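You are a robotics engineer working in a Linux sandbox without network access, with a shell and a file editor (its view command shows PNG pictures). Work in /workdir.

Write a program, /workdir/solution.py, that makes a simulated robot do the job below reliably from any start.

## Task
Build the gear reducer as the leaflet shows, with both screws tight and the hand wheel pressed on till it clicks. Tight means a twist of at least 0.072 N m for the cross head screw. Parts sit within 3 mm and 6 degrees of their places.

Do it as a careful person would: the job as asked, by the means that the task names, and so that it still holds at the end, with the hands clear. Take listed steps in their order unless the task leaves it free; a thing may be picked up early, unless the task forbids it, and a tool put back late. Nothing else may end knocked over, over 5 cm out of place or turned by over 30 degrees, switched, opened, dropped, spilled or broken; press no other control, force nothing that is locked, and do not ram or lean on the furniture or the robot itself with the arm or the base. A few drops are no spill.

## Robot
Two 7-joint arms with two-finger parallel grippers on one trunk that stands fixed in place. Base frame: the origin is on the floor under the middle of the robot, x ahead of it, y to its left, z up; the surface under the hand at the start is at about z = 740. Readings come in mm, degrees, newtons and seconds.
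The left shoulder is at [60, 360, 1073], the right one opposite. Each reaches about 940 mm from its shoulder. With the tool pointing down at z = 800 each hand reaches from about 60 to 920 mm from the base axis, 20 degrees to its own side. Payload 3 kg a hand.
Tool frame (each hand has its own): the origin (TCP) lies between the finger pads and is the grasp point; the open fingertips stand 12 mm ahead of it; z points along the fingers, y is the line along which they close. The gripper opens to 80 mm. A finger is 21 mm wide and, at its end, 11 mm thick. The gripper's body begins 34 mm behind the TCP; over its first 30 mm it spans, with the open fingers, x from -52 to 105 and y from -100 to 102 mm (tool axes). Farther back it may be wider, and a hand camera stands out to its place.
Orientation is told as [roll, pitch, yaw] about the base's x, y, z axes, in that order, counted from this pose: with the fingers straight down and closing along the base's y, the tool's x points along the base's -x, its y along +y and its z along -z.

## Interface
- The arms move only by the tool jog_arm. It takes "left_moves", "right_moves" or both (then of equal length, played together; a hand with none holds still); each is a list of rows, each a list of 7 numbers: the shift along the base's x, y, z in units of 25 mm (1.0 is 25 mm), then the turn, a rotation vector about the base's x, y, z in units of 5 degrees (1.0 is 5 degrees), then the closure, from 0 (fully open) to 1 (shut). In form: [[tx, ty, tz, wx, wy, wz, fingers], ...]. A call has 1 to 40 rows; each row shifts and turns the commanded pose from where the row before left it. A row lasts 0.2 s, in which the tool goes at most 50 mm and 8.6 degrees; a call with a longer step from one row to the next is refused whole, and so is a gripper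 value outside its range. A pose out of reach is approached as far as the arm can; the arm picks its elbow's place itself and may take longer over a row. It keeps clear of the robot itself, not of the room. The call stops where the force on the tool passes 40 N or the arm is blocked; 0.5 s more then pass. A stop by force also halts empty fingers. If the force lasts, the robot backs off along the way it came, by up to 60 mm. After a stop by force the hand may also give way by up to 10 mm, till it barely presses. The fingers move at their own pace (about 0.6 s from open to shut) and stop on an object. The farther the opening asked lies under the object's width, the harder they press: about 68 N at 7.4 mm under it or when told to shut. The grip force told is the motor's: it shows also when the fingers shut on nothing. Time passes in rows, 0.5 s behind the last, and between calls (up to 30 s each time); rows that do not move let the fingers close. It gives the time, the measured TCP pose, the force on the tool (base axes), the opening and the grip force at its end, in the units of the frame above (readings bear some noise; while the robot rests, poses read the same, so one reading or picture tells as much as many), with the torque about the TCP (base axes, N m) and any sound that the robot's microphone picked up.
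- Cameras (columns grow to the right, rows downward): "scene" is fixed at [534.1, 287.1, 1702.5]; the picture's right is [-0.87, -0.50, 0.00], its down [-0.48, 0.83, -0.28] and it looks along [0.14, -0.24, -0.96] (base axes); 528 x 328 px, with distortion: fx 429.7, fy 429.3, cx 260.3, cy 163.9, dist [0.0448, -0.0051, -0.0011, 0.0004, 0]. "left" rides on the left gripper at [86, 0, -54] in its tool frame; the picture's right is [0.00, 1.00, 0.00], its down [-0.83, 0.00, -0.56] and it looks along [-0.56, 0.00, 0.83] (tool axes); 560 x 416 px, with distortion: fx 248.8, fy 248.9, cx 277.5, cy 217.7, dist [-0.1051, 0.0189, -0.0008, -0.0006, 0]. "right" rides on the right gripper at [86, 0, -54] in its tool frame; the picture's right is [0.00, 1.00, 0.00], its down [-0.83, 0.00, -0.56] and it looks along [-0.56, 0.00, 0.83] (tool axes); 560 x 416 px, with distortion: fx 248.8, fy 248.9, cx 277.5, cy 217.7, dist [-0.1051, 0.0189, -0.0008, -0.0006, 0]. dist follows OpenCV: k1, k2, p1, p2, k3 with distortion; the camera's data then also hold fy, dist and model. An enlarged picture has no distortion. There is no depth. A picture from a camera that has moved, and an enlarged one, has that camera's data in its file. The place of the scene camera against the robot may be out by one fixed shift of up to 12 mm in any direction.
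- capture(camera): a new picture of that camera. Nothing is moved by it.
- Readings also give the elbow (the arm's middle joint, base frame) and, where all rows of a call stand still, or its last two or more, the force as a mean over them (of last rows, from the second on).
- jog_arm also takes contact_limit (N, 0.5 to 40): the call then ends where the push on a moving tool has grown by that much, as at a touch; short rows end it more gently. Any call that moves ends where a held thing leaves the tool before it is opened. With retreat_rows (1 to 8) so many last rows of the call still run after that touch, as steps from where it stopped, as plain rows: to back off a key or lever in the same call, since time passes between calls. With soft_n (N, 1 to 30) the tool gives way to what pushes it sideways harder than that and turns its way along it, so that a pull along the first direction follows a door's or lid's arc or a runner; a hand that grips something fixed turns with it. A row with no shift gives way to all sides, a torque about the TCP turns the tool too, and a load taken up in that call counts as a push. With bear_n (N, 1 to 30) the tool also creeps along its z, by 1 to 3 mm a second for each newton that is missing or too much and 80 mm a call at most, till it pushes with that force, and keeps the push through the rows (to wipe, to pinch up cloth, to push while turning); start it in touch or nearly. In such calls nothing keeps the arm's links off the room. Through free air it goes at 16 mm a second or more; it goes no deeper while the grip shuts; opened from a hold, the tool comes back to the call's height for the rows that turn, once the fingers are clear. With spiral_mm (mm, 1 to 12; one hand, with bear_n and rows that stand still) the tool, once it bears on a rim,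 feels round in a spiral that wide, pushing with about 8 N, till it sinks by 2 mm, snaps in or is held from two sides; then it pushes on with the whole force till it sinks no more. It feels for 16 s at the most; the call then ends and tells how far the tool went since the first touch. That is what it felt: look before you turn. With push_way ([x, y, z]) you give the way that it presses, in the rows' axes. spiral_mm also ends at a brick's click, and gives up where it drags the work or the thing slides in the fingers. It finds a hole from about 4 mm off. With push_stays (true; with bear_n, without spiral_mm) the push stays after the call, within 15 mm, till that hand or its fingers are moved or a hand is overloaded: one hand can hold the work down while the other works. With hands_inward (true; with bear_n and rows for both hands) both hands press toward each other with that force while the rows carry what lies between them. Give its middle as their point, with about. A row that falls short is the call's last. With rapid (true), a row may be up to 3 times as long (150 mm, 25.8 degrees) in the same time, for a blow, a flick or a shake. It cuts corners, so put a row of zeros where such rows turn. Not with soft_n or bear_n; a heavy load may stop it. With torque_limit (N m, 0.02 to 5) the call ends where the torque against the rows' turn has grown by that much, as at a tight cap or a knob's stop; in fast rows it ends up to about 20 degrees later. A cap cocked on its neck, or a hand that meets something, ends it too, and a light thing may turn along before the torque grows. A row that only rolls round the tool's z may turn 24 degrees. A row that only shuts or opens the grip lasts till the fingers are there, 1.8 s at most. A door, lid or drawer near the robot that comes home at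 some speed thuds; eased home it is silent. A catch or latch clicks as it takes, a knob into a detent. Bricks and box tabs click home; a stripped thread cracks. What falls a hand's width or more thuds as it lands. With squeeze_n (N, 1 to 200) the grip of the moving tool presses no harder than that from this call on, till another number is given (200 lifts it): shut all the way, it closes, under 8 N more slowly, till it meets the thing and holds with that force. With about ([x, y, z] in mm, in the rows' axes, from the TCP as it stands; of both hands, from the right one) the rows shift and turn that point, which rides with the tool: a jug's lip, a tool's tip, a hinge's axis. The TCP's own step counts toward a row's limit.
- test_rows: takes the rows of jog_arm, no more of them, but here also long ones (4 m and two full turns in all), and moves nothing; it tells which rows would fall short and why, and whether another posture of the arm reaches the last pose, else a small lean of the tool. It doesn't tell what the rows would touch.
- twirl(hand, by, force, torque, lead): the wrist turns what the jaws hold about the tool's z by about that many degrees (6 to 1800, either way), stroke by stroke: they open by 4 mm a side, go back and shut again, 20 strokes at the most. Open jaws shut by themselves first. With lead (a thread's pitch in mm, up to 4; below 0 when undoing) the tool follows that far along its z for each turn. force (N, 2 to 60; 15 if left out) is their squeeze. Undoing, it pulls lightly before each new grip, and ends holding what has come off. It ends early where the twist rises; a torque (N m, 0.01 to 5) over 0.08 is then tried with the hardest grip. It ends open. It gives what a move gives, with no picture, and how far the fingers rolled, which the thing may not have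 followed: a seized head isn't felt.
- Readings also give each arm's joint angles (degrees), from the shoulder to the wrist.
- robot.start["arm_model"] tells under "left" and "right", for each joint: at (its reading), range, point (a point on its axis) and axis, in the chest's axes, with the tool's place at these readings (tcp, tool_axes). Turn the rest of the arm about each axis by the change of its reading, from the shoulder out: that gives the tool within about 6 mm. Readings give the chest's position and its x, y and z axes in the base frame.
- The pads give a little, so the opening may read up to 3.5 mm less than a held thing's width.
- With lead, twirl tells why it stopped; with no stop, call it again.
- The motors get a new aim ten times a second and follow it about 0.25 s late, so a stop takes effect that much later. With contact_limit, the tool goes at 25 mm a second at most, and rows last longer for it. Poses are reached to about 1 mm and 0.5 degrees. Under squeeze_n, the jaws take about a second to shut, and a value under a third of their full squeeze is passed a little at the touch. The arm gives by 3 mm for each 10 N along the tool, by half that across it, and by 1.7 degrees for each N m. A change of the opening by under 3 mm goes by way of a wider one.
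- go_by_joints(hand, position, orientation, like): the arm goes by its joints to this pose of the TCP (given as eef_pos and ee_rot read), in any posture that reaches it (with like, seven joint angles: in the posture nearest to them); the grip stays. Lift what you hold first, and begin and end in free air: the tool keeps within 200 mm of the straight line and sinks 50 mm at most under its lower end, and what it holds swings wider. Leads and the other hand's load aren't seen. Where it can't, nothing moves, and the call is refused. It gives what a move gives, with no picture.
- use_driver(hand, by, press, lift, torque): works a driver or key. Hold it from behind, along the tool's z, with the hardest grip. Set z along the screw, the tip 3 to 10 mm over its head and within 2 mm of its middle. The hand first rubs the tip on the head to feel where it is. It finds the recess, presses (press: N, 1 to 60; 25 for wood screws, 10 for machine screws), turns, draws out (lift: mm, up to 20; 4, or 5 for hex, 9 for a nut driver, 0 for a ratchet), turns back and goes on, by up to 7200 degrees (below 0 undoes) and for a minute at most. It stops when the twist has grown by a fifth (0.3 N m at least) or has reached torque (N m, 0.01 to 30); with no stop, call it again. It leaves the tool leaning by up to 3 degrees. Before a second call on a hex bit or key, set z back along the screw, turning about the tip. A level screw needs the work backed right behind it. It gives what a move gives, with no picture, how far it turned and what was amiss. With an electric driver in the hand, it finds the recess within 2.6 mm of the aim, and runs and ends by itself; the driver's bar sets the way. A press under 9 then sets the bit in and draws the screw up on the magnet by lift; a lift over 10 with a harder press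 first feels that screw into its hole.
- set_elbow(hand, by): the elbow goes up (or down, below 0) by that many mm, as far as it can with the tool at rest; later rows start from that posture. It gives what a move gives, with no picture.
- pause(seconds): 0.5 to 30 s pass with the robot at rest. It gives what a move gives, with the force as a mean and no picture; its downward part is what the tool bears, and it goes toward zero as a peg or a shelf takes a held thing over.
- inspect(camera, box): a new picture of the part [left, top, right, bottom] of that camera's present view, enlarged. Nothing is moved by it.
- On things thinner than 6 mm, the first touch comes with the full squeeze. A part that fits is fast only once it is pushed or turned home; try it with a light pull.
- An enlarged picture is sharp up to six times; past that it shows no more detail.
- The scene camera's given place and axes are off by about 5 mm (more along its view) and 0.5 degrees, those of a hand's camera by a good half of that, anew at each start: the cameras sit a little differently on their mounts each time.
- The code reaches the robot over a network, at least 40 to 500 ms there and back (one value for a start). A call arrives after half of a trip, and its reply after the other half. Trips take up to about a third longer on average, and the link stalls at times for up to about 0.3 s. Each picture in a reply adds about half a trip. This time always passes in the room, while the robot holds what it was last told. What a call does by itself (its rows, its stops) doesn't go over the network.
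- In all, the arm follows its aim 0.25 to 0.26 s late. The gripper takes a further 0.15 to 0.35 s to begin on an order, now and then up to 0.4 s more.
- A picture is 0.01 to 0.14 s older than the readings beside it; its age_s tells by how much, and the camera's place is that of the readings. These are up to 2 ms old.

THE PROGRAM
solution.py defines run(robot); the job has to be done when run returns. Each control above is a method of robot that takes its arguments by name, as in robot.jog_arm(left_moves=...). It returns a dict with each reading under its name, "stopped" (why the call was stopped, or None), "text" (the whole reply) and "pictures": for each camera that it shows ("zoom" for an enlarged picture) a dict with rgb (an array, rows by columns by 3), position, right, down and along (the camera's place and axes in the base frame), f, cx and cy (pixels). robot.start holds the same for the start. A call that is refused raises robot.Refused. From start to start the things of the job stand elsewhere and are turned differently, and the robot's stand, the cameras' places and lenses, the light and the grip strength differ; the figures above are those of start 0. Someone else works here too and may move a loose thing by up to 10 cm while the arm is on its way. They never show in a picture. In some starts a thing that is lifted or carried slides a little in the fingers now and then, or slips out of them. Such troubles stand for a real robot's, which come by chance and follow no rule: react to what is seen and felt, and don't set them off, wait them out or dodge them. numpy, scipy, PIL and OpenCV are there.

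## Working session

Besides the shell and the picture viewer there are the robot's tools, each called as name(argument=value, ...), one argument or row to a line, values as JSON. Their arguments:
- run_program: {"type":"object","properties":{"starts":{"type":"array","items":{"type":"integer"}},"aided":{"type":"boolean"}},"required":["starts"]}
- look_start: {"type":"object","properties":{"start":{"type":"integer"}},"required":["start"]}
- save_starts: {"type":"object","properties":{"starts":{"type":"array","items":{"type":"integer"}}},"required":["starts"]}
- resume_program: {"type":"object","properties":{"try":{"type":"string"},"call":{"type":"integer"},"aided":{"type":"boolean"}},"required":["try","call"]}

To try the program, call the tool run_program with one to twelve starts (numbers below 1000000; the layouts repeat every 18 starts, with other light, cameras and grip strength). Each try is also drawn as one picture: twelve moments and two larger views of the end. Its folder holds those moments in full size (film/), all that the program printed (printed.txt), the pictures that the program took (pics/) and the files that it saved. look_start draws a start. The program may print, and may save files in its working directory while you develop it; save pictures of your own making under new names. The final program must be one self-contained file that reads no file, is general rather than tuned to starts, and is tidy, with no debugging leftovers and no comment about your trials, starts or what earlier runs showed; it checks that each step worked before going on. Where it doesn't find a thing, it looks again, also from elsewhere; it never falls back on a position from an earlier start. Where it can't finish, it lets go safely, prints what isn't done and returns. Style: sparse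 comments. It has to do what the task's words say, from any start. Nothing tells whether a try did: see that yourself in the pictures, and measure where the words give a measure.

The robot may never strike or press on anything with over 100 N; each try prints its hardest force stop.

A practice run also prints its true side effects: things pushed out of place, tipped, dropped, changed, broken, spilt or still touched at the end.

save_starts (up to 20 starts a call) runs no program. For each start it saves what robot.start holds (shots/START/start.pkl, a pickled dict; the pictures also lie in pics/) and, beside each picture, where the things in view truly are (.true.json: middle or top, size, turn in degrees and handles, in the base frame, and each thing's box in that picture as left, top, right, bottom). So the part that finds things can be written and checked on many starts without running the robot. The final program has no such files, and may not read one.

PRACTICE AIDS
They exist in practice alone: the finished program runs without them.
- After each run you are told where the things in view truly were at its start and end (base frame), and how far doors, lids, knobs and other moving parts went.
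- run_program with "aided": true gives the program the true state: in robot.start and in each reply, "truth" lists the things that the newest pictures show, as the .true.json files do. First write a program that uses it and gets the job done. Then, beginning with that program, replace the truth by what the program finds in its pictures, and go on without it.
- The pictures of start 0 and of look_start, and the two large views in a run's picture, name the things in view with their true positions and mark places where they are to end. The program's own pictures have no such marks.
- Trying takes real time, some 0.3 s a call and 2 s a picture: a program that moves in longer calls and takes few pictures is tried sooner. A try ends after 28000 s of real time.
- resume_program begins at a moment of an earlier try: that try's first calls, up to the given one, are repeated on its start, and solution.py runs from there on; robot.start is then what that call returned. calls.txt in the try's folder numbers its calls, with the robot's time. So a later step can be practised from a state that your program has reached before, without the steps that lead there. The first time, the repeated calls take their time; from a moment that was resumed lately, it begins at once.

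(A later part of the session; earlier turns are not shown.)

```bash
cd /workdir && cat src/b_parts.py src/c_arm.py
```

```text
# ---------------------------------------------------------------- the kit

PLATE, POST_TOP, FLANGE_TOP = 13.6, 59.0, 21.3
AXLES = (-46.3, -6.0, 34.3)
POSTS = (-80.0, 80.0)
HOLDER_SLOTS = (-86.0, -43.0, 0.0, 43.0, 86.0)


def teeth(count, phase):
    """Outline of an involute gear of module 2."""
    radii = np.array([count - 2.5, count - 0.7, count + 0.7, count + 2.0])
    roll = np.arccos(np.minimum(1, count * np.cos(np.radians(20)) / radii))
    half = np.degrees((np.pi / 2 - 0.05) / count + 0.0149 - np.tan(roll) + roll)
    return np.concatenate([polar(np.r_[radii, radii[::-1]], np.r_[-half, half[::-1]] + (k + phase) * 360 / count)
                           for k in range(count)])


def bore(radius, chamfer, low, high, at=(0, 0)):
    return Round([(low, radius + chamfer), (low + chamfer, radius), (high - chamfer, radius),
                  (high, radius + chamfer)], at)


def flat(outline, z, at=(0, 0)):
    return Prism(outline, z, z, at, levels=[z], uprights=False)


def gear_shape(wheels, height):
    bodies = [Prism(teeth(count, phase), low, high, uprights=False) for count, phase, low, high in wheels]
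    bodies.append(Round([(bodies[-1].high, 9.5), (height - 0.4, 9.5), (height, 9.1)], rims=[0, 2]))
    return Shape(bodies, [Prism(hexagon(10.8, 30), 0, height, uprights=False)], pitch=0.8)


def shaft_shape(length):
    return Shape([Round([(0, 3), (1, 3.95), (12, 3.95)], rims=[0, 1]), Prism(hexagon(9.9, 30), 12, 47),
                  Prism(hexagon(8.1, 30), 47, 48.4, levels=[48.4], uprights=False),
                  Round([(48.4, 3.95), (length - 1, 3.95), (length, 3)], rims=[1, 2])], pitch=0.6)


class Grip:
    """A place on a part's axis for the pads: its height, its width, and how far ahead of the TCP it best lies."""

    def __init__(self, height, width, ahead):
        self.point, self.width, self.ahead = np.array([0.0, 0.0, height]), width, ahead


class Kind:
    """A sort of part. It stands on its origin, looks the same after a turn by the period, and can rest at
    the given tilts. Its first grip is the usual one; spins tells at which turns the pads fit, and how badly."""

    def __init__(self, name, shape, grips=(), rests=(0,), period=0, spins=None):
        self.name, self.shape, self.rests, self.period = name, shape, np.array(rests), period
        self.grips, self.spins = [Grip(*grip) for grip in grips], spins or dict.fromkeys(range(0, 360, 10), 0)
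        points = np.concatenate([shape.edges(np.array(eye))[0] for eye in ([900, 0, 0], [0, 900, 0])])
        self.height, self.radius = points[:, 2].max(), np.hypot(*points[:, :2].T).max()
        steps = np.arange(-self.radius, self.radius, 2.5)
        levels = {z for body in shape.bodies for z in (body.low + 0.01, body.high - 0.01)}
        faces = np.array(list(itertools.product(steps, steps, levels)))
        points = np.concatenate([points, faces[shape.contains(faces) & (faces[:, 2] > (0 if grips else 1))]])
        self.cloud = points[np.unique(np.rint(points / 2.2), axis=0, return_index=True)[1]]
        bulk = np.mgrid[-1:1:24j, -1:1:24j, 0.04:0.96:12j].reshape(3, -1).T * np.abs(points).max(0)
        self.bulk = bulk[shape.contains(bulk)]
        self.middle = np.array([0.0, 0.0, self.height / 2])
        self.size = np.hypot(2 * self.radius, self.height)
        self.seen_at = 14.0 if period == 360 else self.height / 2
        self.turns = [0] if period in (0, 360) else np.arange(0, period, 3.0 if period > 60 else 6.0)
        self.grain = np.clip(min(self.size / 22, self.radius / 4), 0.7, 2.5)
        if period == 360:
            self.sketch = Shape(shape.bodies, shape.holes, shape.marks, self.grain)
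            self.attitudes = [frame(turn=rot([0, pitch, 0]) @ rot([roll, 0, 0]))
                              for pitch in (-30, -15, 0, 15, 30) for roll in (0, 30, -30, 90, -90, 180)]
        else:
            self.sketch = Shape([*map(rounded, shape.bodies)], [*map(rounded, shape.holes)], pitch=0.7 * self.grain)
            self.attitudes = [frame(turn=rot([0, tilt, 0])) for tilt in range(0, 181, 15)]


def rounded(body):
    if isinstance(body, Round):
        return body
    radius = np.percentile(body.reach, 70)
    return Round([(body.low, radius), (body.high, radius)])


BASE = Kind("base", Shape(
    [Prism(rectangle(192, 60), 0, PLATE, levels=[PLATE], uprights=False),
     *[Round([(PLATE, 7), (POST_TOP - 0.4, 7), (POST_TOP, 6.6)], (x, 0), rims=[2]) for x in POSTS]],
    [*[bore(6.95, 0.8, -1, PLATE, (x, 0)) for x in AXLES], *[bore(2.4, 0.6, 45, POST_TOP, (x, 0)) for x in POSTS]],
    [flat(rectangle(30.6, 7.5), PLATE, (AXLES[0], -22.7))], pitch=1.5), period=360)
HOLDER = Kind("holder", Shape(
    [Prism(rectangle(210, 50), 0, 16)],
    [Round([(4, radius), (16, radius)], (x, 0), [1]) for x, radius in zip(HOLDER_SLOTS, (4.3, 4.3, 4.3, 2.8, 2.8))],
    pitch=2.0), period=360)
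REST = Kind("bridge rest", Shape(
    [Prism(rectangle(134, 40), 0, 3), *[Prism(rectangle(10, 38), 3, 14, (x, 0)) for x in (-62, 62)]], pitch=2.0),
    period=180)
BUSH = Kind("bush", Shape(
    [Round([(0, 6.3), (0.6, 6.9), (9, 6.9), (9, 9.6), (9.4, 10), (16.3, 10), (16.7, 9.6)], rims=[0, 1, 4, 5, 6])],
    [bore(4.25, 0.8, 0, 16.7)], pitch=0.5), [(13, 20, 9), (4.5, 13.8, 9)], (0, 80, 180))
FLATS = {spin: 0 if spin % 60 else 8 for spin in range(0, 360, 30)}
INPUT_SHAFT = Kind("input shaft", shaft_shape(78), [(44, 10, 4), (62, 8, 6)], [90], 60, FLATS)
SHORT_SHAFT = Kind("short shaft", shaft_shape(60), [(42, 10, 3)], [90], 60, FLATS)
SPACER = Kind("spacer", Shape(
    [Round([(0, 9.1), (0.4, 9.5), (13.1, 9.5), (13.5, 9.1)])], [bore(6.2, 0.8, 0, 13.5)], pitch=0.5),
    [(9, 19, 7)], (0, 90))
DOUBLE_GEAR = Kind("double gear", gear_shape([(26, 0.5, 0, 10), (14, 0, 10, 24)], 35),
                   [(30.5, 19, 7.5), (17, 31.5, 7), (5, 55.5, 7)], (0, 126, 180), 180)
PINION = Kind("pinion", gear_shape([(14, 0, 0, 10)], 35), [(29.5, 19, 6), (20, 19, 6), (5, 31.5, 7)],
              (0, 105, 180), 180)
OUTPUT_GEAR = Kind("output gear", gear_shape([(26, 0.5, 0, 10)], 21.75), [(17, 19, 7), (5, 55.5, 7)],
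                   (0, 90, 150), 180)
BRIDGE = Kind("bridge", Shape(
    [Prism(rectangle(179.5, 25.6), 0, 8)],
    [*[bore(4.3, 1.2, 0, 8, (x, 0)) for x in AXLES], *[bore(2.75, 1.2, 0, 8, (x, 0)) for x in POSTS]],
    [flat(rectangle(31, 5.5), 8, (AXLES[0], -9.8))]), [(4, 26, 4)], (0, 180), 360, {0: 0, 180: 0})
SCREW = Kind("screw", Shape(
    [Round([(0, 2), (0.5, 2.5), (12, 2.5), (12, 4.5), (15.15, 4.5), (16, 3.65)], rims=[0, 3, 4, 5])],
    [Round([(13, 0.1), (16, 2.9)], rims=[1])], pitch=0.3), [(14, 9, 7.5)], (80, 180))
SOCKET = Shape([], marks=[flat(hexagon(10.8, 30), 0)], pitch=0.4)
WHEEL = Kind("hand wheel", Shape(
    [Round([(0, 14.8), (16.2, 14.8), (18, 13.1)])], [bore(4, 0.8, 0, 14)], pitch=0.6),
    [(10, 30, 5)], (0, 90, 180))

GEARS = (DOUBLE_GEAR, PINION, OUTPUT_GEAR)
SHAFTS = (INPUT_SHAFT, SHORT_SHAFT)

# Logarithms of lightness, red over green and blue over green, each against the bare table.
COLOURS = {BASE: (0.22, 0.02, 0.03), HOLDER: (-0.4, 0.01, 0.04), BRIDGE: (-0.32, -0.22, 0.41),
           BUSH: (-0.28, 0.31, -0.3), SPACER: (-0.85, 0.02, 0.01), PINION: (-0.3, 0.18, -0.72),
           DOUBLE_GEAR: (0.14, 0.04, -0.02), OUTPUT_GEAR: (-0.48, -0.38, -0.25), WHEEL: (-0.44, 0.75, -0.02),
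           INPUT_SHAFT: (-0.85, 0.02, 0.02), SHORT_SHAFT: (-0.1, 0.02, 0.035), SCREW: (-0.1, 0.02, 0.035),
           REST: (0.1, 0.2, -0.35)}


class Seat:
    """Where a part belongs on the base, how far it travels once it has entered, the ways it may be turned,
    the shaft that keys it, the gear that it has to mesh with, and how much of the way it may slide by itself."""

    def __init__(self, x, z, entry, turns=range(0, 360, 10), shaft=None, mesh=None, drop=0.0):
        self.place, self.entry, self.turns = np.array([x, 0, z]), entry, turns
        self.shaft, self.mesh, self.drop = shaft, mesh, drop

    @property
    def local(self):
        return frame(self.place, yaw_of(self.shaft.local) if self.shaft and self.shaft.known else 0)


class Part:
    """One thing of the kit. Its pose is counted from the part it rides on, and is None while not known."""

    def __init__(self, kind, pose=None, host=None, seat=None):
        self.kind, self.local, self.host, self.seat = kind, pose, host, seat
        self.last_seen, self.handy, self.misses, self.failures = None, False, 0, []

    @property
    def known(self):
        return self.local is not None and (self.host is None or self.host.known)

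    def forget(self):
        if self.known:
            self.last_seen = self.pose
        self.local = self.host = None
        self.handy = False

    @property
    def pose(self):
        return self.local if self.host is None else self.host.pose @ self.local

    @pose.setter
    def pose(self, pose):
        self.local = pose if self.host is None else inv(self.host.pose) @ pose

    @property
    def middle(self):
        return carry(self.pose, self.kind.middle)

    def doubt(self, tools):
        """A cost for poses of the hand that are like those that have failed with this part."""
        alike = [(np.abs(tools - failed) < [0.2, 0.2, 0.2, 15]).all((-2, -1)) for failed in self.failures]
        return 10 * np.sum(alike, 0)


# ---------------------------------------------------------------- the hand

WRIST = 207.0
MOUNT = frame([86, 0, -54], np.array([[0, 1, 0], [-0.827, 0, -0.5622], [-0.5622, 0, 0.827]]).T)


def finger_edges(opening):
    """The edges of the fingers that the hand's own camera sees, in the tool frame."""
    strokes = [((8.6, 9.4, -4.9), (8.6, 9.4, 8.7)), ((8.6, 14.3, -4.9), (8.6, 14.3, 8.7)),
               ((8.6, 1, 9.66), (8.6, 13.3, 9.66)), ((-9.3, 1, -5.2), (-9.3, 6.5, -5.2)),
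               ((7.6, 8, -5.9), (-8.3, 8, -5.9)), ((10.15, 17.4, -10.35), (10.15, 25.2, -22.35)),
               ((-10.35, 11, -10.35), (-10.35, 17.3, -22.35))]
    both = [(np.array(pair) + [0, opening / 2, 0]) * [1, side, 1] for pair in strokes for side in (-1, 1)]
    return Shape([], marks=[Strokes(both)], pitch=0.7)


@functools.lru_cache
def hand_boxes(opening):
    """Rows of (low, high) corners in the tool frame: the two fingers first, then the rest of the hand."""
    finger = np.array([[[-9, 0, -6], [9, 14, 12]], [[-10.5, 8, -15], [10.5, 21, -6]],
                       [[-10.5, 12, -35], [10.5, 27, -15]]]) + [0, opening / 2, 0]
    rest = [[[-33, -104, -55], [33, 104, -33.5]], [[-42, -104, -130], [42, 104, -55]],
            [[-53, -22, -130], [-20, 22, -43.5]], [[68, -26, -130], [102, 26, -52]],
            [[42, -65, -130], [75, 65, -62]], [[33, -30, -130], [107, 30, -62]]]
    return np.concatenate([finger, np.sort(finger * [1, -1, 1], axis=1), rest])


class Hand:
    """The hand as something that hides things from a camera."""

    def __init__(self, opening):
        self.boxes = np.concatenate([hand_boxes(opening)[:6], [[[-18, -102, -70], [18, 102, -34]]]])
        self.boxes[[0, 3], 1, 2] = 10

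    def contains(self, points):
        return np.any([((points > low) & (points < high)).all(-1) for low, high in self.boxes], 0)

    def hides(self, points, ways):
        return np.any([np.less(*crossing(box, points, ways)) for box in self.boxes], 0)


CORNERS = np.array([[i, j, k] for i in (0, 1) for j in (0, 1) for k in (0, 1)])


def clearance(tool, boxes, cloud, least=15.0):
    """The least distance from the boxes of a hand at that pose to the points, if it is under the one given."""
    x, y, z = local = tool[:3, :3].T @ cloud.T - (tool[:3, 3] @ tool[:3, :3])[:, None]
    for low, high in boxes:
        (x0, y0, z0), (x1, y1, z1) = low - least, high + least
        near = local[:, (x > x0) & (x < x1) & (y > y0) & (y < y1) & (z > z0) & (z < z1)]
        if near.size:
            outside = np.maximum(np.maximum(low[:, None] - near, near - high[:, None]), 0)
            least = min(least, np.sqrt((outside ** 2).sum(0).min()))
        if least == 0:
            break
    return least


def lowest(tool, boxes):
    up, middles, halves = tool[..., 2, :3], boxes.mean(1), np.ptp(boxes, axis=1) / 2
    return (up @ middles.T - np.abs(up) @ halves.T).min(-1) + tool[..., 2, 3]


class Trouble(Exception):
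    """A step did not go as it should."""


def tool_turn(yaw, pitch=0.0, roll=0.0):
    return Rotation.from_euler("xyz", [roll, pitch, yaw], degrees=True).as_matrix() @ DOWNWARD


def tool_heading(pose):
    return np.degrees(np.arctan2(-pose[..., 1, 0] - pose[..., 0, 1], pose[..., 1, 1] - pose[..., 0, 0]))


def tool_lean(pose):
    """The rotation vector that follows a tool's heading."""
    lean = np.array([pose[1, 2], -pose[0, 2], 0])
    return unit(lean) * np.degrees(np.arctan2(norm(lean), -pose[2, 2]))


def wrist_clear(pose):
    return pose[..., 2, 3] - WRIST * pose[..., 2, 2] > TABLE + 112


class Arm:
    def __init__(self, robot, name):
        self.robot, self.name, self.side = robot, name, 1 if name == "left" else -1
        self.shoulder = np.array([60.0, 360.0 * self.side, 1073.0])
        self.reply = robot.start
        self.lens = robot.start["pictures"][name]
        self.pose, self.samples = self.measured(), 1
        self.closure = 0.0
        self.mount = MOUNT
        self.heard = ""
        self.part = self.hold = self.grip = None
        self.tries = 0

    def reading(self, what):
        return np.array(self.reply[f"{self.name}_{what}"], float)

    def measured(self):
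        roll, pitch, yaw = self.reading("ee_rot")
        return frame(self.reading("eef_pos"), tool_turn(yaw, pitch, roll))

    @property
    def opening(self):
        return float(self.reading("opening"))

    @property
    def loaded(self):
        return self.part is not None and self.opening > self.grip.width / 2

    def bearing(self, pose):
        return np.degrees(np.arctan2(pose[..., 1, 3] - self.shoulder[1], pose[..., 0, 3] - self.shoulder[0]))

    def twist(self, pose):
        """About what the last joint would read at that pose."""
        return wrap(self.side * (tool_heading(pose) - self.bearing(pose)) + 45) - 45

    def wrist(self, pose):
        """Where the forearm ends: behind the hand, and off its axis toward the shoulder."""
        axis = pose[..., :3, 2]
        behind = pose[..., :3, 3] - WRIST * axis
        return behind + 88 * unit(np.cross(np.cross(axis, self.shoulder - behind), axis))

    def spare_reach(self, pose):
        return 719 - np.linalg.norm(self.wrist(pose) - self.shoulder, axis=-1)

    def strain(self, pose, tall=None):
        """How awkward poses are for the arm, with a tree of tall things' points to keep its forearm from;
        without end for those that it can't take."""
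        spare, wound, wrist = self.spare_reach(pose), np.abs(self.twist(pose) + 47), self.wrist(pose)
        room = wrist[..., 2] - TABLE + 15
        for along in (0, 60, 120) if tall else ():
            room = np.minimum(room, tall.query(wrist + along * unit(self.shoulder - wrist), distance_upper_bound=125)[0])
        possible = (np.minimum(spare, self.spare_reach(raised(pose, 70))) > 3) & (wound < 147) & (room > 95)
        cost = np.maximum(0, 20 - spare) / 5 + np.maximum(0, wound - 100) / 30 + np.maximum(0, 120 - room) / 2
        return np.where(possible & wrist_clear(pose), cost, np.inf)

    def take_reply(self, reply, goal=None):
        """Readings are noisy, so the told pose is kept and drawn slowly toward them while they agree."""
        self.reply = reply
        self.heard += str(reply.get("heard") or "")
        measured = self.measured()
        if goal is not None and not reply["stopped"]:
            off = difference(measured, goal)
            load = norm(self.reading("force"))
            if norm(off[:3]) < 4 + 2.5 / self.samples + 0.35 * load and norm(off[3:]) < 1.5 + 0.1 * load:
                if load < 2 and norm(difference(goal, self.pose)) > 3:
                    self.samples = min(self.samples + 1, 8)
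                    goal = nudged(goal, off / self.samples)
                self.pose = goal
                return True
        self.pose, self.samples = measured, 1
        return False

    def follow(self, poses, **options):
        """Runs through the poses, one a row; tells whether the last was reached."""
        for i in range(0, len(poses), 40):
            chain = [self.pose, *poses[i:i + 40]]
            rows = [[*map(float, difference(b, a) / [25, 25, 25, 5, 5, 5]), float(self.closure)]
                    for a, b in zip(chain, chain[1:])]
            if not self.take_reply(self.robot.jog_arm(**{f"{self.name}_moves": rows}, **options), chain[-1]):
                return False
        return True

    def line(self, start, goal, pace=35.0, ease=True):
        """Poses along a straight line; the wrist turns the way that its range allows."""
        yaw_a, lean_a, lean_b = tool_heading(start), tool_lean(start), tool_lean(goal)
        swing = self.side * (self.twist(goal) - self.twist(start)) + self.bearing(goal) - self.bearing(start)
        shift = goal[:3, 3] - start[:3, 3]
        rows = max(norm(shift) / pace, (abs(swing) + norm(lean_b - lean_a)) / min(7.5, pace / 2))
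        speed = np.ones(max(1, int(np.ceil(rows))))
        if ease and rows > 0.6:
            speed = np.r_[0.4, speed, 0.4]
        return [frame(start[:3, 3] + s * shift, rot(lean_a + s * (lean_b - lean_a)) @ tool_turn(yaw_a + s * swing))
                for s in np.cumsum(speed) / speed.sum()]

    def move(self, *goals, pace=35.0, **options):
        poses = [self.pose]
        for goal in goals:
            poses += self.line(poses[-1], goal, pace, ease="contact_limit" not in options)
        return self.follow(poses[1:], **options)

    def go(self, *goals, pace=35.0):
        """A move through free air."""
        before = [self.pose, *goals][-2]
        arrived = self.move(*goals, pace=pace)
        if not (arrived or self.reply["stopped"]) and norm(difference(self.pose, goals[-1])) < 15:
            arrived = self.move(goals[-1], pace=pace)
        if self.part is not None and not self.loaded:
            raise Trouble(f"the {self.part.kind.name} slipped out of the fingers")
        if norm(self.reading("force")) > 4.5 and norm(self.rest()) > 4.5:
            self.follow(self.line(self.pose, before, 8)[:4])
            raise Trouble(f"the {self.name} hand met something")
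        if not arrived:
            raise Trouble(f"the {self.name} hand did not get where it was sent")

    def rest(self, rows=3):
        self.follow([self.pose] * rows)
        return self.reading("force")

    def touch(self, depth, force, pace):
        """Goes straight down by that much at the most; tells whether something was met."""
        goal = raised(self.pose, -depth)
        if self.move(goal, pace=pace, contact_limit=force):
            return False
        self.pose = raised(goal, self.pose[2, 3] - goal[2, 3])
        return True

    def bear(self, force, rows=8, wiggle=0.0, spiral=0):
        """Presses straight down with that force and gives way to the sides; the held part may be wiggled."""
        part = self.pose @ inv(self.hold)
        turns = wiggle * np.sin(np.arange(1, rows + 1) * 4 * np.pi / rows)
        self.follow([part @ frame(turn=turn) @ self.hold for turn in turns], bear_n=force, push_way=[0, 0, -1],
                    **{"spiral_mm": spiral} if spiral else {"soft_n": 1})
        self.take_reply(self.reply)
        if not self.loaded:
            raise Trouble(f"the {self.part.kind.name} slipped out of the fingers")
        return self.reading("force")[2]

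    def open_to(self, width):
        self.closure = float(np.clip(1 - width / 80, 0, 1))
        for _ in range(3):
            self.follow([self.pose] * 3)
            if self.opening > width - 2:
                break

    def shut(self, force):
        self.closure = 1.0
        self.follow([self.pose] * 6, squeeze_n=force)

    def swivel(self, angle, step, **options):
        """Turns the hand about the upright through its TCP."""
        turns = np.linspace(0, angle, int(abs(angle) / step) + 2)[1:]
        return self.follow([nudged(self.pose, np.array([0, 0, 0, 0, 0, turn])) for turn in turns], **options)

    def look(self, point=None, size=None, pose=None):
        """A picture of this hand's camera; enlarged so that size mm round the point fill it."""
        camera = (self.pose if pose is None else pose) @ self.mount
        if point is None:
            return View(self.robot.capture(camera=self.name)["pictures"][self.name], camera)
        lens = self.lens
        x, y, depth = carry(inv(camera), point)
        squared = (x * x + y * y) / depth ** 2
        scale = lens["f"] / depth * (1 + lens["dist"][0] * squared + lens["dist"][1] * squared ** 2)
        full = np.array(lens["rgb"].shape[1::-1])
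        half = np.clip(size * scale / full[1], 1 / 6.5, 1) * full / 2
        middle = np.clip([lens["cx"] + scale * x, lens["cy"] + scale * y], half, full - half)
        box = [int(v) for v in np.rint(np.r_[middle - half, middle + half])]
        return View(self.robot.inspect(camera=self.name, box=box)["pictures"]["zoom"], camera)

    def calibrate(self):
        """Finds how the camera sits on the hand from a picture of the fingers."""
        self.open_to(48)
        self.rest(6)
        view, edges = self.look([0, 0, -8], 75, np.eye(4)), finger_edges(48)
        guesses = [frame(self.mount[:3, 2] * depth) for depth in range(-18, 19, 3)]
        found = fit([view], edges, search(view, edges, guesses, 8, level=False)[0][1], [5, 5, 5, 0.2, 0.2, 0.2])
        note("calibrate", self.name, found.support, difference(found.pose, np.eye(4)), view=view, items=[(edges, found.pose)])
        if found.support > 0.75:
            self.mount = inv(found.pose) @ self.mount
        return found.support > 0.75
```

```bash
cd /workdir && cat src/a_geom.py; cat t48.py; cat exp6.py; cat exp3.py
```

```text
import functools
import itertools

import cv2
import numpy as np
from scipy import ndimage
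from scipy.spatial import cKDTree
from scipy.spatial.transform import Rotation

TABLE = 740.0
UP = np.array([0.0, 0.0, 1.0])
DOWNWARD = np.diag([-1.0, 1.0, -1.0])


# ---------------------------------------------------------------- geometry

def rot(vector):
    return Rotation.from_rotvec(np.asarray(vector, float), degrees=True).as_matrix()


def rotvec(matrix):
    return Rotation.from_matrix(matrix[:3, :3]).as_rotvec(degrees=True)


def frame(place=(0, 0, 0), turn=None):
    pose = np.eye(4)
    pose[:3, 3] = place
    if turn is not None:
        pose[:3, :3] = turn if np.ndim(turn) == 2 else rot([0, 0, turn])
    return pose


def inv(pose):
    return np.linalg.inv(pose)


def carry(pose, points):
    return np.asarray(points, float) @ pose[:3, :3].T + pose[:3, 3]


def shifted(pose, by):
    return frame(by) @ pose


def raised(pose, height):
    return shifted(pose, height * UP)


def nudged(pose, step):
    """The pose shifted by step[:3] and turned about its own origin by step[3:], in the outer axes."""
    return frame(pose[:3, 3] + step[:3], rot(step[3:]) @ pose[:3, :3])


def swung(pose, pivot, turn):
    """The pose turned about a point of its own, by a rotation vector in the outer axes."""
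    return nudged(pose @ frame(pivot), np.r_[0, 0, 0, turn]) @ frame(-pivot)


def difference(a, b):
    return np.r_[a[:3, 3] - b[:3, 3], rotvec(a[:3, :3] @ b[:3, :3].T)]


def yaw_of(pose):
    return np.degrees(np.arctan2(pose[1, 0], pose[0, 0]))


def turn_between(a, b):
    axis = np.cross(a, b)
    return rot(unit(axis) * np.degrees(np.arctan2(norm(axis), a @ b)))


def lean_of(pose):
    return np.degrees(np.arccos(np.clip(pose[2, 2], -1, 1)))


def wrap(angle, period=360.0):
    return (angle + period / 2) % period - period / 2


def first(entry):
    return entry[0]


def norm(vector):
    return float(np.linalg.norm(vector))


def unit(vectors):
    return vectors / (np.linalg.norm(vectors, axis=-1, keepdims=True) + 1e-9)


def polar(radius, degrees):
    angle = np.radians(degrees)
    return np.stack([radius * np.cos(angle), radius * np.sin(angle)], -1)


# ---------------------------------------------------------------- shapes

class Round:
    """A body of revolution; the profile lists (z, radius) from the bottom up."""

    def __init__(self, profile, at=(0, 0), rims=None):
        self.z, self.r = np.array(profile, float).T
        self.at, self.low, self.high = np.array(at, float), self.z[0], self.z[-1]
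        self.rims = range(len(profile)) if rims is None else rims
        self.box = np.array([[*self.at - self.r.max(), self.low], [*self.at + self.r.max(), self.high]])

    def contains(self, points):
        z = points[..., 2]
        away = np.hypot(points[..., 0] - self.at[0], points[..., 1] - self.at[1])
        return away < np.interp(z, self.z, self.r, left=0, right=0)

    def lines(self, eye, pitch, hollow):
        for i in self.rims:
            count = max(16, int(2 * np.pi * self.r[i] / pitch))
            angles = np.arange(count) * 360 / count
            yield (np.c_[self.at + polar(self.r[i], angles), np.full(count, self.z[i])],
                   np.c_[polar(1, angles + 90), np.zeros(count)])
        toward = eye[:2] - self.at
        for i in range(len(self.z) - 1):
            if not hollow and self.r[i] == self.r[i + 1] and norm(toward) > 2 * self.r[i]:
                middle = np.degrees(np.arctan2(toward[1], toward[0]))
                half = np.degrees(np.arccos(self.r[i] / norm(toward)))
                for side in self.at + polar(self.r[i], np.array([middle - half, middle + half])):
                    yield segment([*side, self.z[i]], [*side, self.z[i + 1]], pitch)


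class Prism:
    """An upright prism whose outline can be seen whole from its middle."""

    def __init__(self, outline, low, high, at=(0, 0), levels=None, uprights=True):
        self.at = np.array(at, float)
        self.outline = np.array(outline, float)
        self.low, self.high, self.uprights = low, high, uprights
        self.levels = (low, high) if levels is None else levels
        self.box = np.array([[*self.at + self.outline.min(0), low], [*self.at + self.outline.max(0), high]])
        after = np.roll(self.outline, -1, 0)
        dense = np.concatenate([np.linspace(a, b, 60) for a, b in zip(self.outline, after)])
        self.reach = np.interp(np.linspace(-np.pi, np.pi, 1441), np.arctan2(dense[:, 1], dense[:, 0]),
                               np.hypot(*dense.T), period=2 * np.pi)

    def contains(self, points):
        x, y, z = points[..., 0] - self.at[0], points[..., 1] - self.at[1], points[..., 2]
        reach = self.reach[np.rint(np.arctan2(y, x) * 720 / np.pi + 720).astype(int)]
        return (z > self.low) & (z < self.high) & (np.hypot(x, y) < reach)

    def lines(self, eye, pitch, hollow):
        corners = self.outline + self.at
        for a, b in zip(corners, np.roll(corners, -1, 0)):
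            for z in self.levels:
                yield segment([*a, z], [*b, z], pitch)
            if self.uprights:
                yield segment([*a, self.low], [*a, self.high], pitch)


class Strokes:
    """Free lines that only count as edges."""

    def __init__(self, pairs):
        self.pairs = pairs

    def lines(self, eye, pitch, hollow):
        return [segment(a, b, pitch) for a, b in self.pairs]


def segment(a, b, pitch):
    a, b = np.array(a, float), np.array(b, float)
    count = max(1, int(norm(b - a) / pitch))
    share = (np.arange(count) + 0.5)[:, None] / count
    return a + share * (b - a), np.tile((b - a) / norm(b - a), (count, 1))


def rectangle(length, width):
    return np.array([[1, 1], [-1, 1], [-1, -1], [1, -1]]) * [length / 2, width / 2]


def hexagon(across, turn=0.0):
    return polar(across / np.sqrt(3), np.arange(6) * 60 + turn)


RAY = np.r_[0.5:6:0.5, 6:30:1.0, 30:170:2.5]


def crossing(box, points, ways):
    """How far from its point each ray enters the box and leaves it."""
    sides = (box[:, :, None] - points.T) / (ways.T + 1e-12)
    return sides.min(0).max(0).clip(RAY[0]), sides.max(0).min(0).clip(max=RAY[-1])


class Shape:
    def __init__(self, bodies, holes=(), marks=(), pitch=1.0):
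        self.bodies, self.holes, self.marks, self.pitch = bodies, holes, marks, pitch

    def contains(self, points, bodies=None):
        inside = np.any([body.contains(points) for body in bodies or self.bodies], 0)
        for hole in self.holes:
            inside[inside] = ~hole.contains(points[inside])
        return inside

    def hides(self, points, ways):
        hidden = np.zeros(len(points), bool)
        for body in self.bodies:
            enter, leave = crossing(body.box, points, ways)
            rays = np.flatnonzero((enter < leave) & ~hidden)
            if len(rays):
                ray, step = np.nonzero((RAY >= enter[rays, None]) & (RAY <= leave[rays, None]))
                rays = rays[ray]
                hidden[rays[self.contains(points[rays] + ways[rays] * RAY[step, None], [body])]] = True
        return hidden

    def edges(self, eye):
        lines = [line for group in (self.bodies, self.holes, self.marks) for item in group
                 for line in item.lines(eye, self.pitch, group is self.holes)]
        return [np.concatenate(part) for part in zip(*lines)]


class Group:
    """Shapes that keep their places among each other, given as (shape, pose) pairs."""

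    def __init__(self, members):
        self.members = members

    def contains(self, points):
        return np.any([shape.contains(carry(inv(pose), points)) for shape, pose in self.members], 0)

    def hides(self, points, ways):
        hidden = np.zeros(len(points), bool)
        for shape, pose in self.members:
            hidden[~hidden] = shape.hides(carry(inv(pose), points[~hidden]), ways[~hidden] @ pose[:3, :3])
        return hidden

    def edges(self, eye):
        lines = [(pose, *shape.edges(carry(inv(pose), eye))) for shape, pose in self.members]
        return (np.concatenate([carry(pose, points) for pose, points, _ in lines]),
                np.concatenate([ways @ pose[:3, :3].T for pose, _, ways in lines]))


# ---------------------------------------------------------------- pictures

class View:
    """A picture without distortion, and the pose of the camera that took it."""

    def __init__(self, picture, pose=None):
        self.f, self.centre = picture["f"], np.array([picture["cx"], picture["cy"]])
        self.rgb = np.ascontiguousarray(picture["rgb"])
        if picture.get("dist") is not None:
            lens = np.array([[self.f, 0, picture["cx"]], [0, picture["fy"], picture["cy"]], [0, 0, 1]])
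            self.rgb = cv2.undistort(self.rgb, lens, np.array(picture["dist"], float))
        if pose is None:
            pose = frame(picture["position"], np.array([picture[k] for k in ("right", "down", "along")]).T)
        self.pose = pose
        self.size = np.array(self.rgb.shape[1::-1])
        self.tone = cv2.GaussianBlur(self.rgb.astype(np.float32) + 25, (0, 0), 0.7)

    @property
    def eye(self):
        return self.pose[:3, 3]

    @property
    def pixels(self):
        return np.stack(np.meshgrid(*map(np.arange, self.size)), -1)

    def project(self, points):
        local = (points - self.eye) @ self.pose[:3, :3]
        return self.centre + self.f * local[..., :2] / np.maximum(local[..., 2:], 1)

    def ground(self, pixels, z):
        flat = (np.asarray(pixels, float) - self.centre) / self.f
        way = np.concatenate([flat, np.ones(flat.shape[:-1] + (1,))], -1) @ self.pose[:3, :3].T
        return self.eye + way * (z - self.eye[2]) / way[..., 2:]

    def shows(self, pixels, margin=3):
        return ((pixels > margin) & (pixels < self.size - 1 - margin)).all(-1)

    def scale(self, point):
        return self.f / ((point - self.eye) @ self.pose[:3, 2])

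    def sample(self, pixels, image=None):
        image = self.tone if image is None else image
        flat = pixels.reshape(-1, 2).astype(np.float32)
        rows = np.resize(flat, (len(flat) // 4096 + 1, 4096, 2))
        values = cv2.remap(image, rows, None, cv2.INTER_LINEAR, borderMode=cv2.BORDER_REPLICATE)
        return values.reshape(-1, *image.shape[2:])[:len(flat)].reshape(pixels.shape[:-1] + image.shape[2:])

    def from_above(self, point, size, scale):
        """What the camera would show round the point if it looked straight down, in so many pixels a mm."""
        pose, count = frame(self.eye, DOWNWARD), int(size * scale)
        x, y, depth = carry(inv(pose), point) * scale
        flat = View({"rgb": np.zeros((count, count, 3)), "f": depth, "cx": count / 2 - x, "cy": count / 2 - y}, pose)
        smooth = cv2.GaussianBlur(self.tone, (0, 0), 0.4 * self.scale(point) / scale)
        flat.tone = self.sample(self.project(flat.ground(flat.pixels, point[2])), smooth)
        return flat


def outline(view, shape, pose, scene=()):
    """The shape's edge points that the view shows, and their directions, in the shape's frame."""
    points, ways = shape.edges(carry(inv(pose), view.eye))
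    world = carry(pose, points)
    keep = view.shows(view.project(world))
    keep[keep] = ~Group([(shape, pose), *scene]).hides(world[keep], unit(view.eye - world[keep]))
    return points[keep], ways[keep]


def across(view, pose, points, ways):
    pixels = view.project(carry(pose, points))
    along = unit(view.project(carry(pose, points + 0.05 * ways)) - pixels)
    return pixels, np.c_[-along[:, 1], along[:, 0]]


def nearest_edges(view, pixels, normals, reach):
    """Offset along each normal to the likeliest edge in the picture, and that edge's strength."""
    steps = np.arange(-np.ceil(reach) - 1.5, np.ceil(reach) + 2, 0.5)
    line = pixels[:, None] + steps[:, None] * normals[:, None]
    aside = normals[:, None, ::-1] * [1, -1]
    tone = sum(view.sample(line + k * aside) for k in (-1.2, 0, 1.2)) / 3
    slope = np.linalg.norm((tone[:, 2:] - tone[:, :-2]) / tone.mean(1, keepdims=True), axis=2)
    before, middle, after = slope[:, :-2], slope[:, 1:-1], slope[:, 2:]
    peaks = (middle > before) & (middle >= after)
    best = np.argmax(peaks * np.sqrt(middle) * np.exp(-(steps[2:-2] / reach) ** 2), 1)
    before, middle, after, peaks = (a[np.arange(len(best)), best] for a in (before, middle, after, peaks))
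    offset = steps[2:-2][best] + 0.25 * (after - before) / np.maximum(2 * middle - before - after, 1e-6)
    return offset * peaks, middle * peaks


class Fit:
    """A measured pose, the share of its edge points that the pictures bear out, and how many there are."""

    def __init__(self, pose, support, count):
        self.pose, self.support, self.count = pose, support, count


def fit(views, shape, pose, slack, scene=(), reach=2.0, pivot=(0, 0, 0), expect=None):
    """Fits the shape's edges to the pictures; slack tells how far the pivot may be off (mm, degrees)."""
    back = frame(-np.asarray(pivot, float))
    start, pose = (pose if expect is None else expect) @ frame(pivot), pose @ frame(pivot)
    prior = np.diag(1 / np.square(np.asarray(slack, float)))
    for stage, window in enumerate(np.geomspace(reach, min(reach, 0.3), 8)):
        if stage % 3 == 0:
            seen = [outline(view, shape, pose @ back, scene) for view in views]
        terms = []
        for view, (points, ways) in zip(views, seen):
            if len(points) < 8:
                continue
            points = points - pivot
            pixels, normals = across(view, pose, points, ways)
            width = max(2.0, window * view.scale(pose[:3, 3]))
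            offset, strength = nearest_edges(view, pixels, normals, width)
            slopes = np.stack([((view.project(carry(nudged(pose, step), points)) - pixels) * normals).sum(1)
                               for step in np.eye(6) * 0.01], 1) / 0.01
            terms.append((slopes, offset, strength, np.full(len(offset), width)))
        if not terms:
            return Fit(pose @ back, 0.0, 0)
        slopes, offset, strength, width = (np.concatenate(part) for part in zip(*terms))
        step = np.zeros(6)
        for _ in range(4):
            miss = offset - slopes @ step
            weight = np.clip(strength / 0.1, 0, 1) / (1 + (3 * miss / width) ** 2) * 4 / width ** 2
            hessian = slopes.T @ (slopes * weight[:, None]) + prior
            step = np.linalg.solve(hessian, slopes.T @ (weight * offset) - prior @ difference(pose, start))
        pose = nudged(pose, step)
    support = np.mean((np.abs(miss) < 0.5 * width) & (strength > 0.025))
    return Fit(pose @ back, support, len(miss))


@functools.lru_cache(4)
def edge_maps(view, blur):
    """For twelve directions, how clearly an edge runs across that direction at each pixel."""
    tone = np.log(cv2.GaussianBlur(view.tone, (0, 0), blur))
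    gx, gy = (cv2.Sobel(tone, cv2.CV_32F, *order) * (np.hypot(blur, 1) / 8) for order in ((1, 0), (0, 1)))
    xx, xy, yy = (gx * gx).sum(2), (gx * gy).sum(2), (gy * gy).sum(2)
    sizes = [np.sqrt(np.maximum(c * c * xx + 2 * c * s * xy + s * s * yy, 0))
             for c, s in polar(1, np.arange(12) * 15).astype(np.float32)]
    maps = np.array([(sizes[i] - sizes[i - 6]) / (sizes[i] + sizes[i - 6] + 0.04) for i in range(12)])
    maps[:, [0, -1]] = maps[:, :, [0, -1]] = 0
    return maps


def unexplained(view, blur, explained, width):
    """The edge maps without what lies within so many pixels of the explained points."""
    free = np.ones(view.size[::-1], np.uint8)
    for pixel in np.rint(view.project(explained)).astype(int).tolist():
        cv2.circle(free, pixel, round(width), 0, -1)
    return edge_maps(view, blur) * free


def map_numbers(normals):
    return np.rint(np.arctan2(normals[:, 1], normals[:, 0]) * 12 / np.pi).astype(int) % 12


def credence(view, shape, pose, scene):
    """How well the picture bears out the shape's edges of every direction, not those of just one."""
    points, ways = outline(view, shape, pose, scene)
    if len(points) < 8:
        return 0.0
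    pixels, normals = across(view, pose, points, ways)
    offset, strength = nearest_edges(view, pixels, normals, max(2.0, 0.3 * view.scale(pose[:3, 3])))
    u, v = np.rint(pixels).astype(int).T
    met = (np.abs(offset) < max(1.0, 0.15 * view.scale(pose[:3, 3]))) & (strength > 0.025)
    met &= edge_maps(view, 1.0)[map_numbers(normals), v, u] > 0.1
    weights = (normals @ polar(1, np.arange(12) * 15).T) ** 4
    shares = met @ weights / (weights.sum(0) + 0.04 * len(outline(view, shape, pose)[0]))
    return (shares.min() + shares.mean()) / 2


def search(view, shape, poses, radius, scene=(), grain=0.5, level=True):
    """Shifts each pose by up to radius mm, level or across the view; gives (score, pose), best first."""
    scale = view.scale(poses[0][:3, 3])
    blur = max(0.8, round(grain * scale, 1))
    steps = np.linspace(-radius, radius, 2 * int(np.ceil(radius * scale / max(1.0, 0.8 * blur))) + 1)
    shifts = np.array(list(itertools.product(steps, steps))) @ (np.eye(3) if level else view.pose[:3, :3].T)[:2]
    return scan([view], [edge_maps(view, blur)], shape, poses, shifts, scene)


def scan(views, maps, shape, poses, shifts, scene=()):
    """For each pose, the shift that suits the edge maps of the views best, as (score, pose); best first."""
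    found = []
    for pose in poses:
        score = np.zeros(len(shifts))
        for view, layers in zip(views, maps):
            points, ways = outline(view, shape, pose, scene)
            if len(points) < 8:
                continue
            every = 1 + len(points) // 500
            numbers = map_numbers(across(view, pose, points[::every], ways[::every])[1])
            local = carry(inv(view.pose) @ pose, points[::every]).astype(np.float32)
            moves = (shifts @ view.pose[:3, :3]).astype(np.float32)
            x, y, depth = (local[:, k] + moves[:, k, None] for k in range(3))
            u, v = (np.clip(float(view.f) * a / depth + float(centre + 0.5), 0, size - 1).astype(np.int32)
                    for a, centre, size in zip((x, y), view.centre, view.size.tolist()))
            score += layers[numbers, v, u].mean(1) / len(views)
        found.append((float(score.max()), shifted(pose, shifts[np.argmax(score)] * score.any())))
    return sorted(found, key=first, reverse=True)


def sweep(view, kind, point, radius, explained):
    """Slides a part's sketch over the point's level, turned every way; edges at the explained points don't
    count. Gives (evidence, pose) for the best place of each turn."""
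    scale = 1.3 / kind.grain
    flat = view.from_above(point, 2 * radius + 1.3 * kind.size, scale)
    steps = int(radius * scale)
    maps = (100 * unexplained(flat, 0.8, explained, max(1.0, scale))).astype(np.int16)
    windows = np.lib.stride_tricks.sliding_window_view(maps, (2 * steps + 1,) * 2, axis=(1, 2))
    facing, centred = frame(point, turn_between(UP, flat.eye - point)), frame(-kind.middle)
    found = []
    for attitude in kind.attitudes:
        points, ways = outline(flat, kind.sketch, facing @ attitude @ centred)
        for turn in np.linspace(0, 360, int(2 * kind.size / kind.grain), endpoint=False):
            pose = facing @ frame(turn=turn) @ attitude
            pixels, normals = across(flat, pose @ centred, points, ways)
            u, v = np.clip(np.rint(pixels).astype(int) - steps, 0, windows.shape[1] - 1).T
            cells = np.unique(np.ravel_multi_index((map_numbers(normals), v, u), windows.shape[:3]))
            evidence = windows[np.unravel_index(cells, windows.shape[:3])].sum(0, dtype=np.int32)
            best = np.unravel_index(np.argmax(evidence), evidence.shape)
            place = flat.ground(flat.project(point) + best[::-1] - steps, point[2])
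            seen_from_there = turn_between(point - flat.eye, place - flat.eye) @ pose[:3, :3]
            found.append((evidence[best] / 100 / np.sqrt(len(cells)), frame(place, seen_from_there) @ centred))
    return found
from t13 import *
M.note=lambda *a,**k:0
D={s%18:d for s,d in all_surveys(M)}
def stage(lay,kind,nth=0):
    job=setup(D[lay]); c=job.cell; part=[p for p in c.kit if p.kind is kind][nth]
    for p in c.kit[:c.kit.index(part)]: p.host,p.local=c.base,p.seat.local
    c.floor_plan[:]=np.where(c.floor_plan==0,1,c.floor_plan); part.host=None
    return job,c,part
def put(c,part,x,y,way,tilt,z=0):
    part.local=c.base.pose@shifted(lying(part.kind,(rot([0,0,way])@rot([0,tilt,0]))[None])[0],[x,y,z])
def attempt(job,c,part,label):
    t0=time.time(); cost=c.plan(part,True)[0]
    if cost<np.inf: return 'grip'
    try: arm,tool,opening,shift=c.way_out(part)
    except Trouble: M._print('   STUCK',label); return 'stuck'
    ahead=c.plan(part,True,pose=shifted(part.pose,shift))[0]
    M._print('  ',label,arm.name,'lean',round(norm(tool_lean(tool))),'open',opening,shift.round(),f'ahead {ahead:.0f} {time.time()-t0:.0f}s',flush=True)
    return 'pinch' if opening else 'drag'
import collections
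if __name__=='__main__':
  rng=np.random.default_rng(int(sys.argv[1])); res=collections.defaultdict(collections.Counter)
  for n in range(int(sys.argv[2])):
    kind=[BRIDGE,SCREW,BUSH,SHORT_SHAFT,SPACER,WHEEL,PINION,OUTPUT_GEAR,DOUBLE_GEAR,SCREW,INPUT_SHAFT][n%11]; lay=int(rng.integers(18))
    try: job,c,part=stage(lay,kind,-1)
    except Exception as e: continue
    if not c.base.known or not c.holder.known: continue
    others=Group([(p.kind.shape,p.pose) for p in c.parts if p.known and p is not part])
    for _ in range(300):
        tilt=rng.choice(kind.rests) if kind is not BRIDGE else 0; x,y=rng.uniform(-110,110),rng.uniform(-75,75)
        on=abs(x)<90 and abs(y)<24
        put(c,part,x,y,rng.uniform(0,360) if kind is not BRIDGE else rng.normal(0,6),tilt,PLATE*on)
        if not others.contains(carry(part.pose,kind.cloud)+0.3*UP).any() and part.middle[0]>570: break
    else: continue
    res[kind.name][attempt(job,c,part,f'{lay} {kind.name} ({x:.0f},{y:.0f}) t{tilt}')]+=1
  for k,v in res.items(): M._print(k,dict(v))

_run0 = _run
_steps = Job.steps
def steps(self):
    s = _steps(self)
    keep = [e for e in s if e[0].startswith("finding") or e[0] == "fitting the bridge"]
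    one, other = self.cell.every(SCREW)
    return keep + [("placing one screw", self.build_in, one), ("tightening the other screw", self.tighten, other)]
Job.steps = steps
def _run(robot):
    seed = int(abs(robot.start["right_eef_pos"][0] * 1000 + robot.start["left_eef_pos"][1] * 37)) % 100003
    rng = np.random.default_rng(seed)
    DROPS.update({10: int(rng.integers(3, 22)), 11: int(rng.integers(5, 24)), 12: int(rng.integers(5, 24))})
    print("drops", DROPS)
    _run0(robot)
_run0 = _run
def _run(robot):
    seed = int(abs(robot.start["right_eef_pos"][0] * 1000 + robot.start["left_eef_pos"][1] * 37)) % 100003
    rng = np.random.default_rng(seed + SALT)
    for i in rng.choice(14, NDROPS, replace=False, p=np.array([1, .7, .7, 1, 1, 1, 1, 1, 1, 1, 1, 1, 1, 1]) / 13.4):
        DROPS[int(i)] = int(rng.integers(4, 40))
    print("drops", DROPS)
    _run0(robot)
SALT, NDROPS = 0, 5
```

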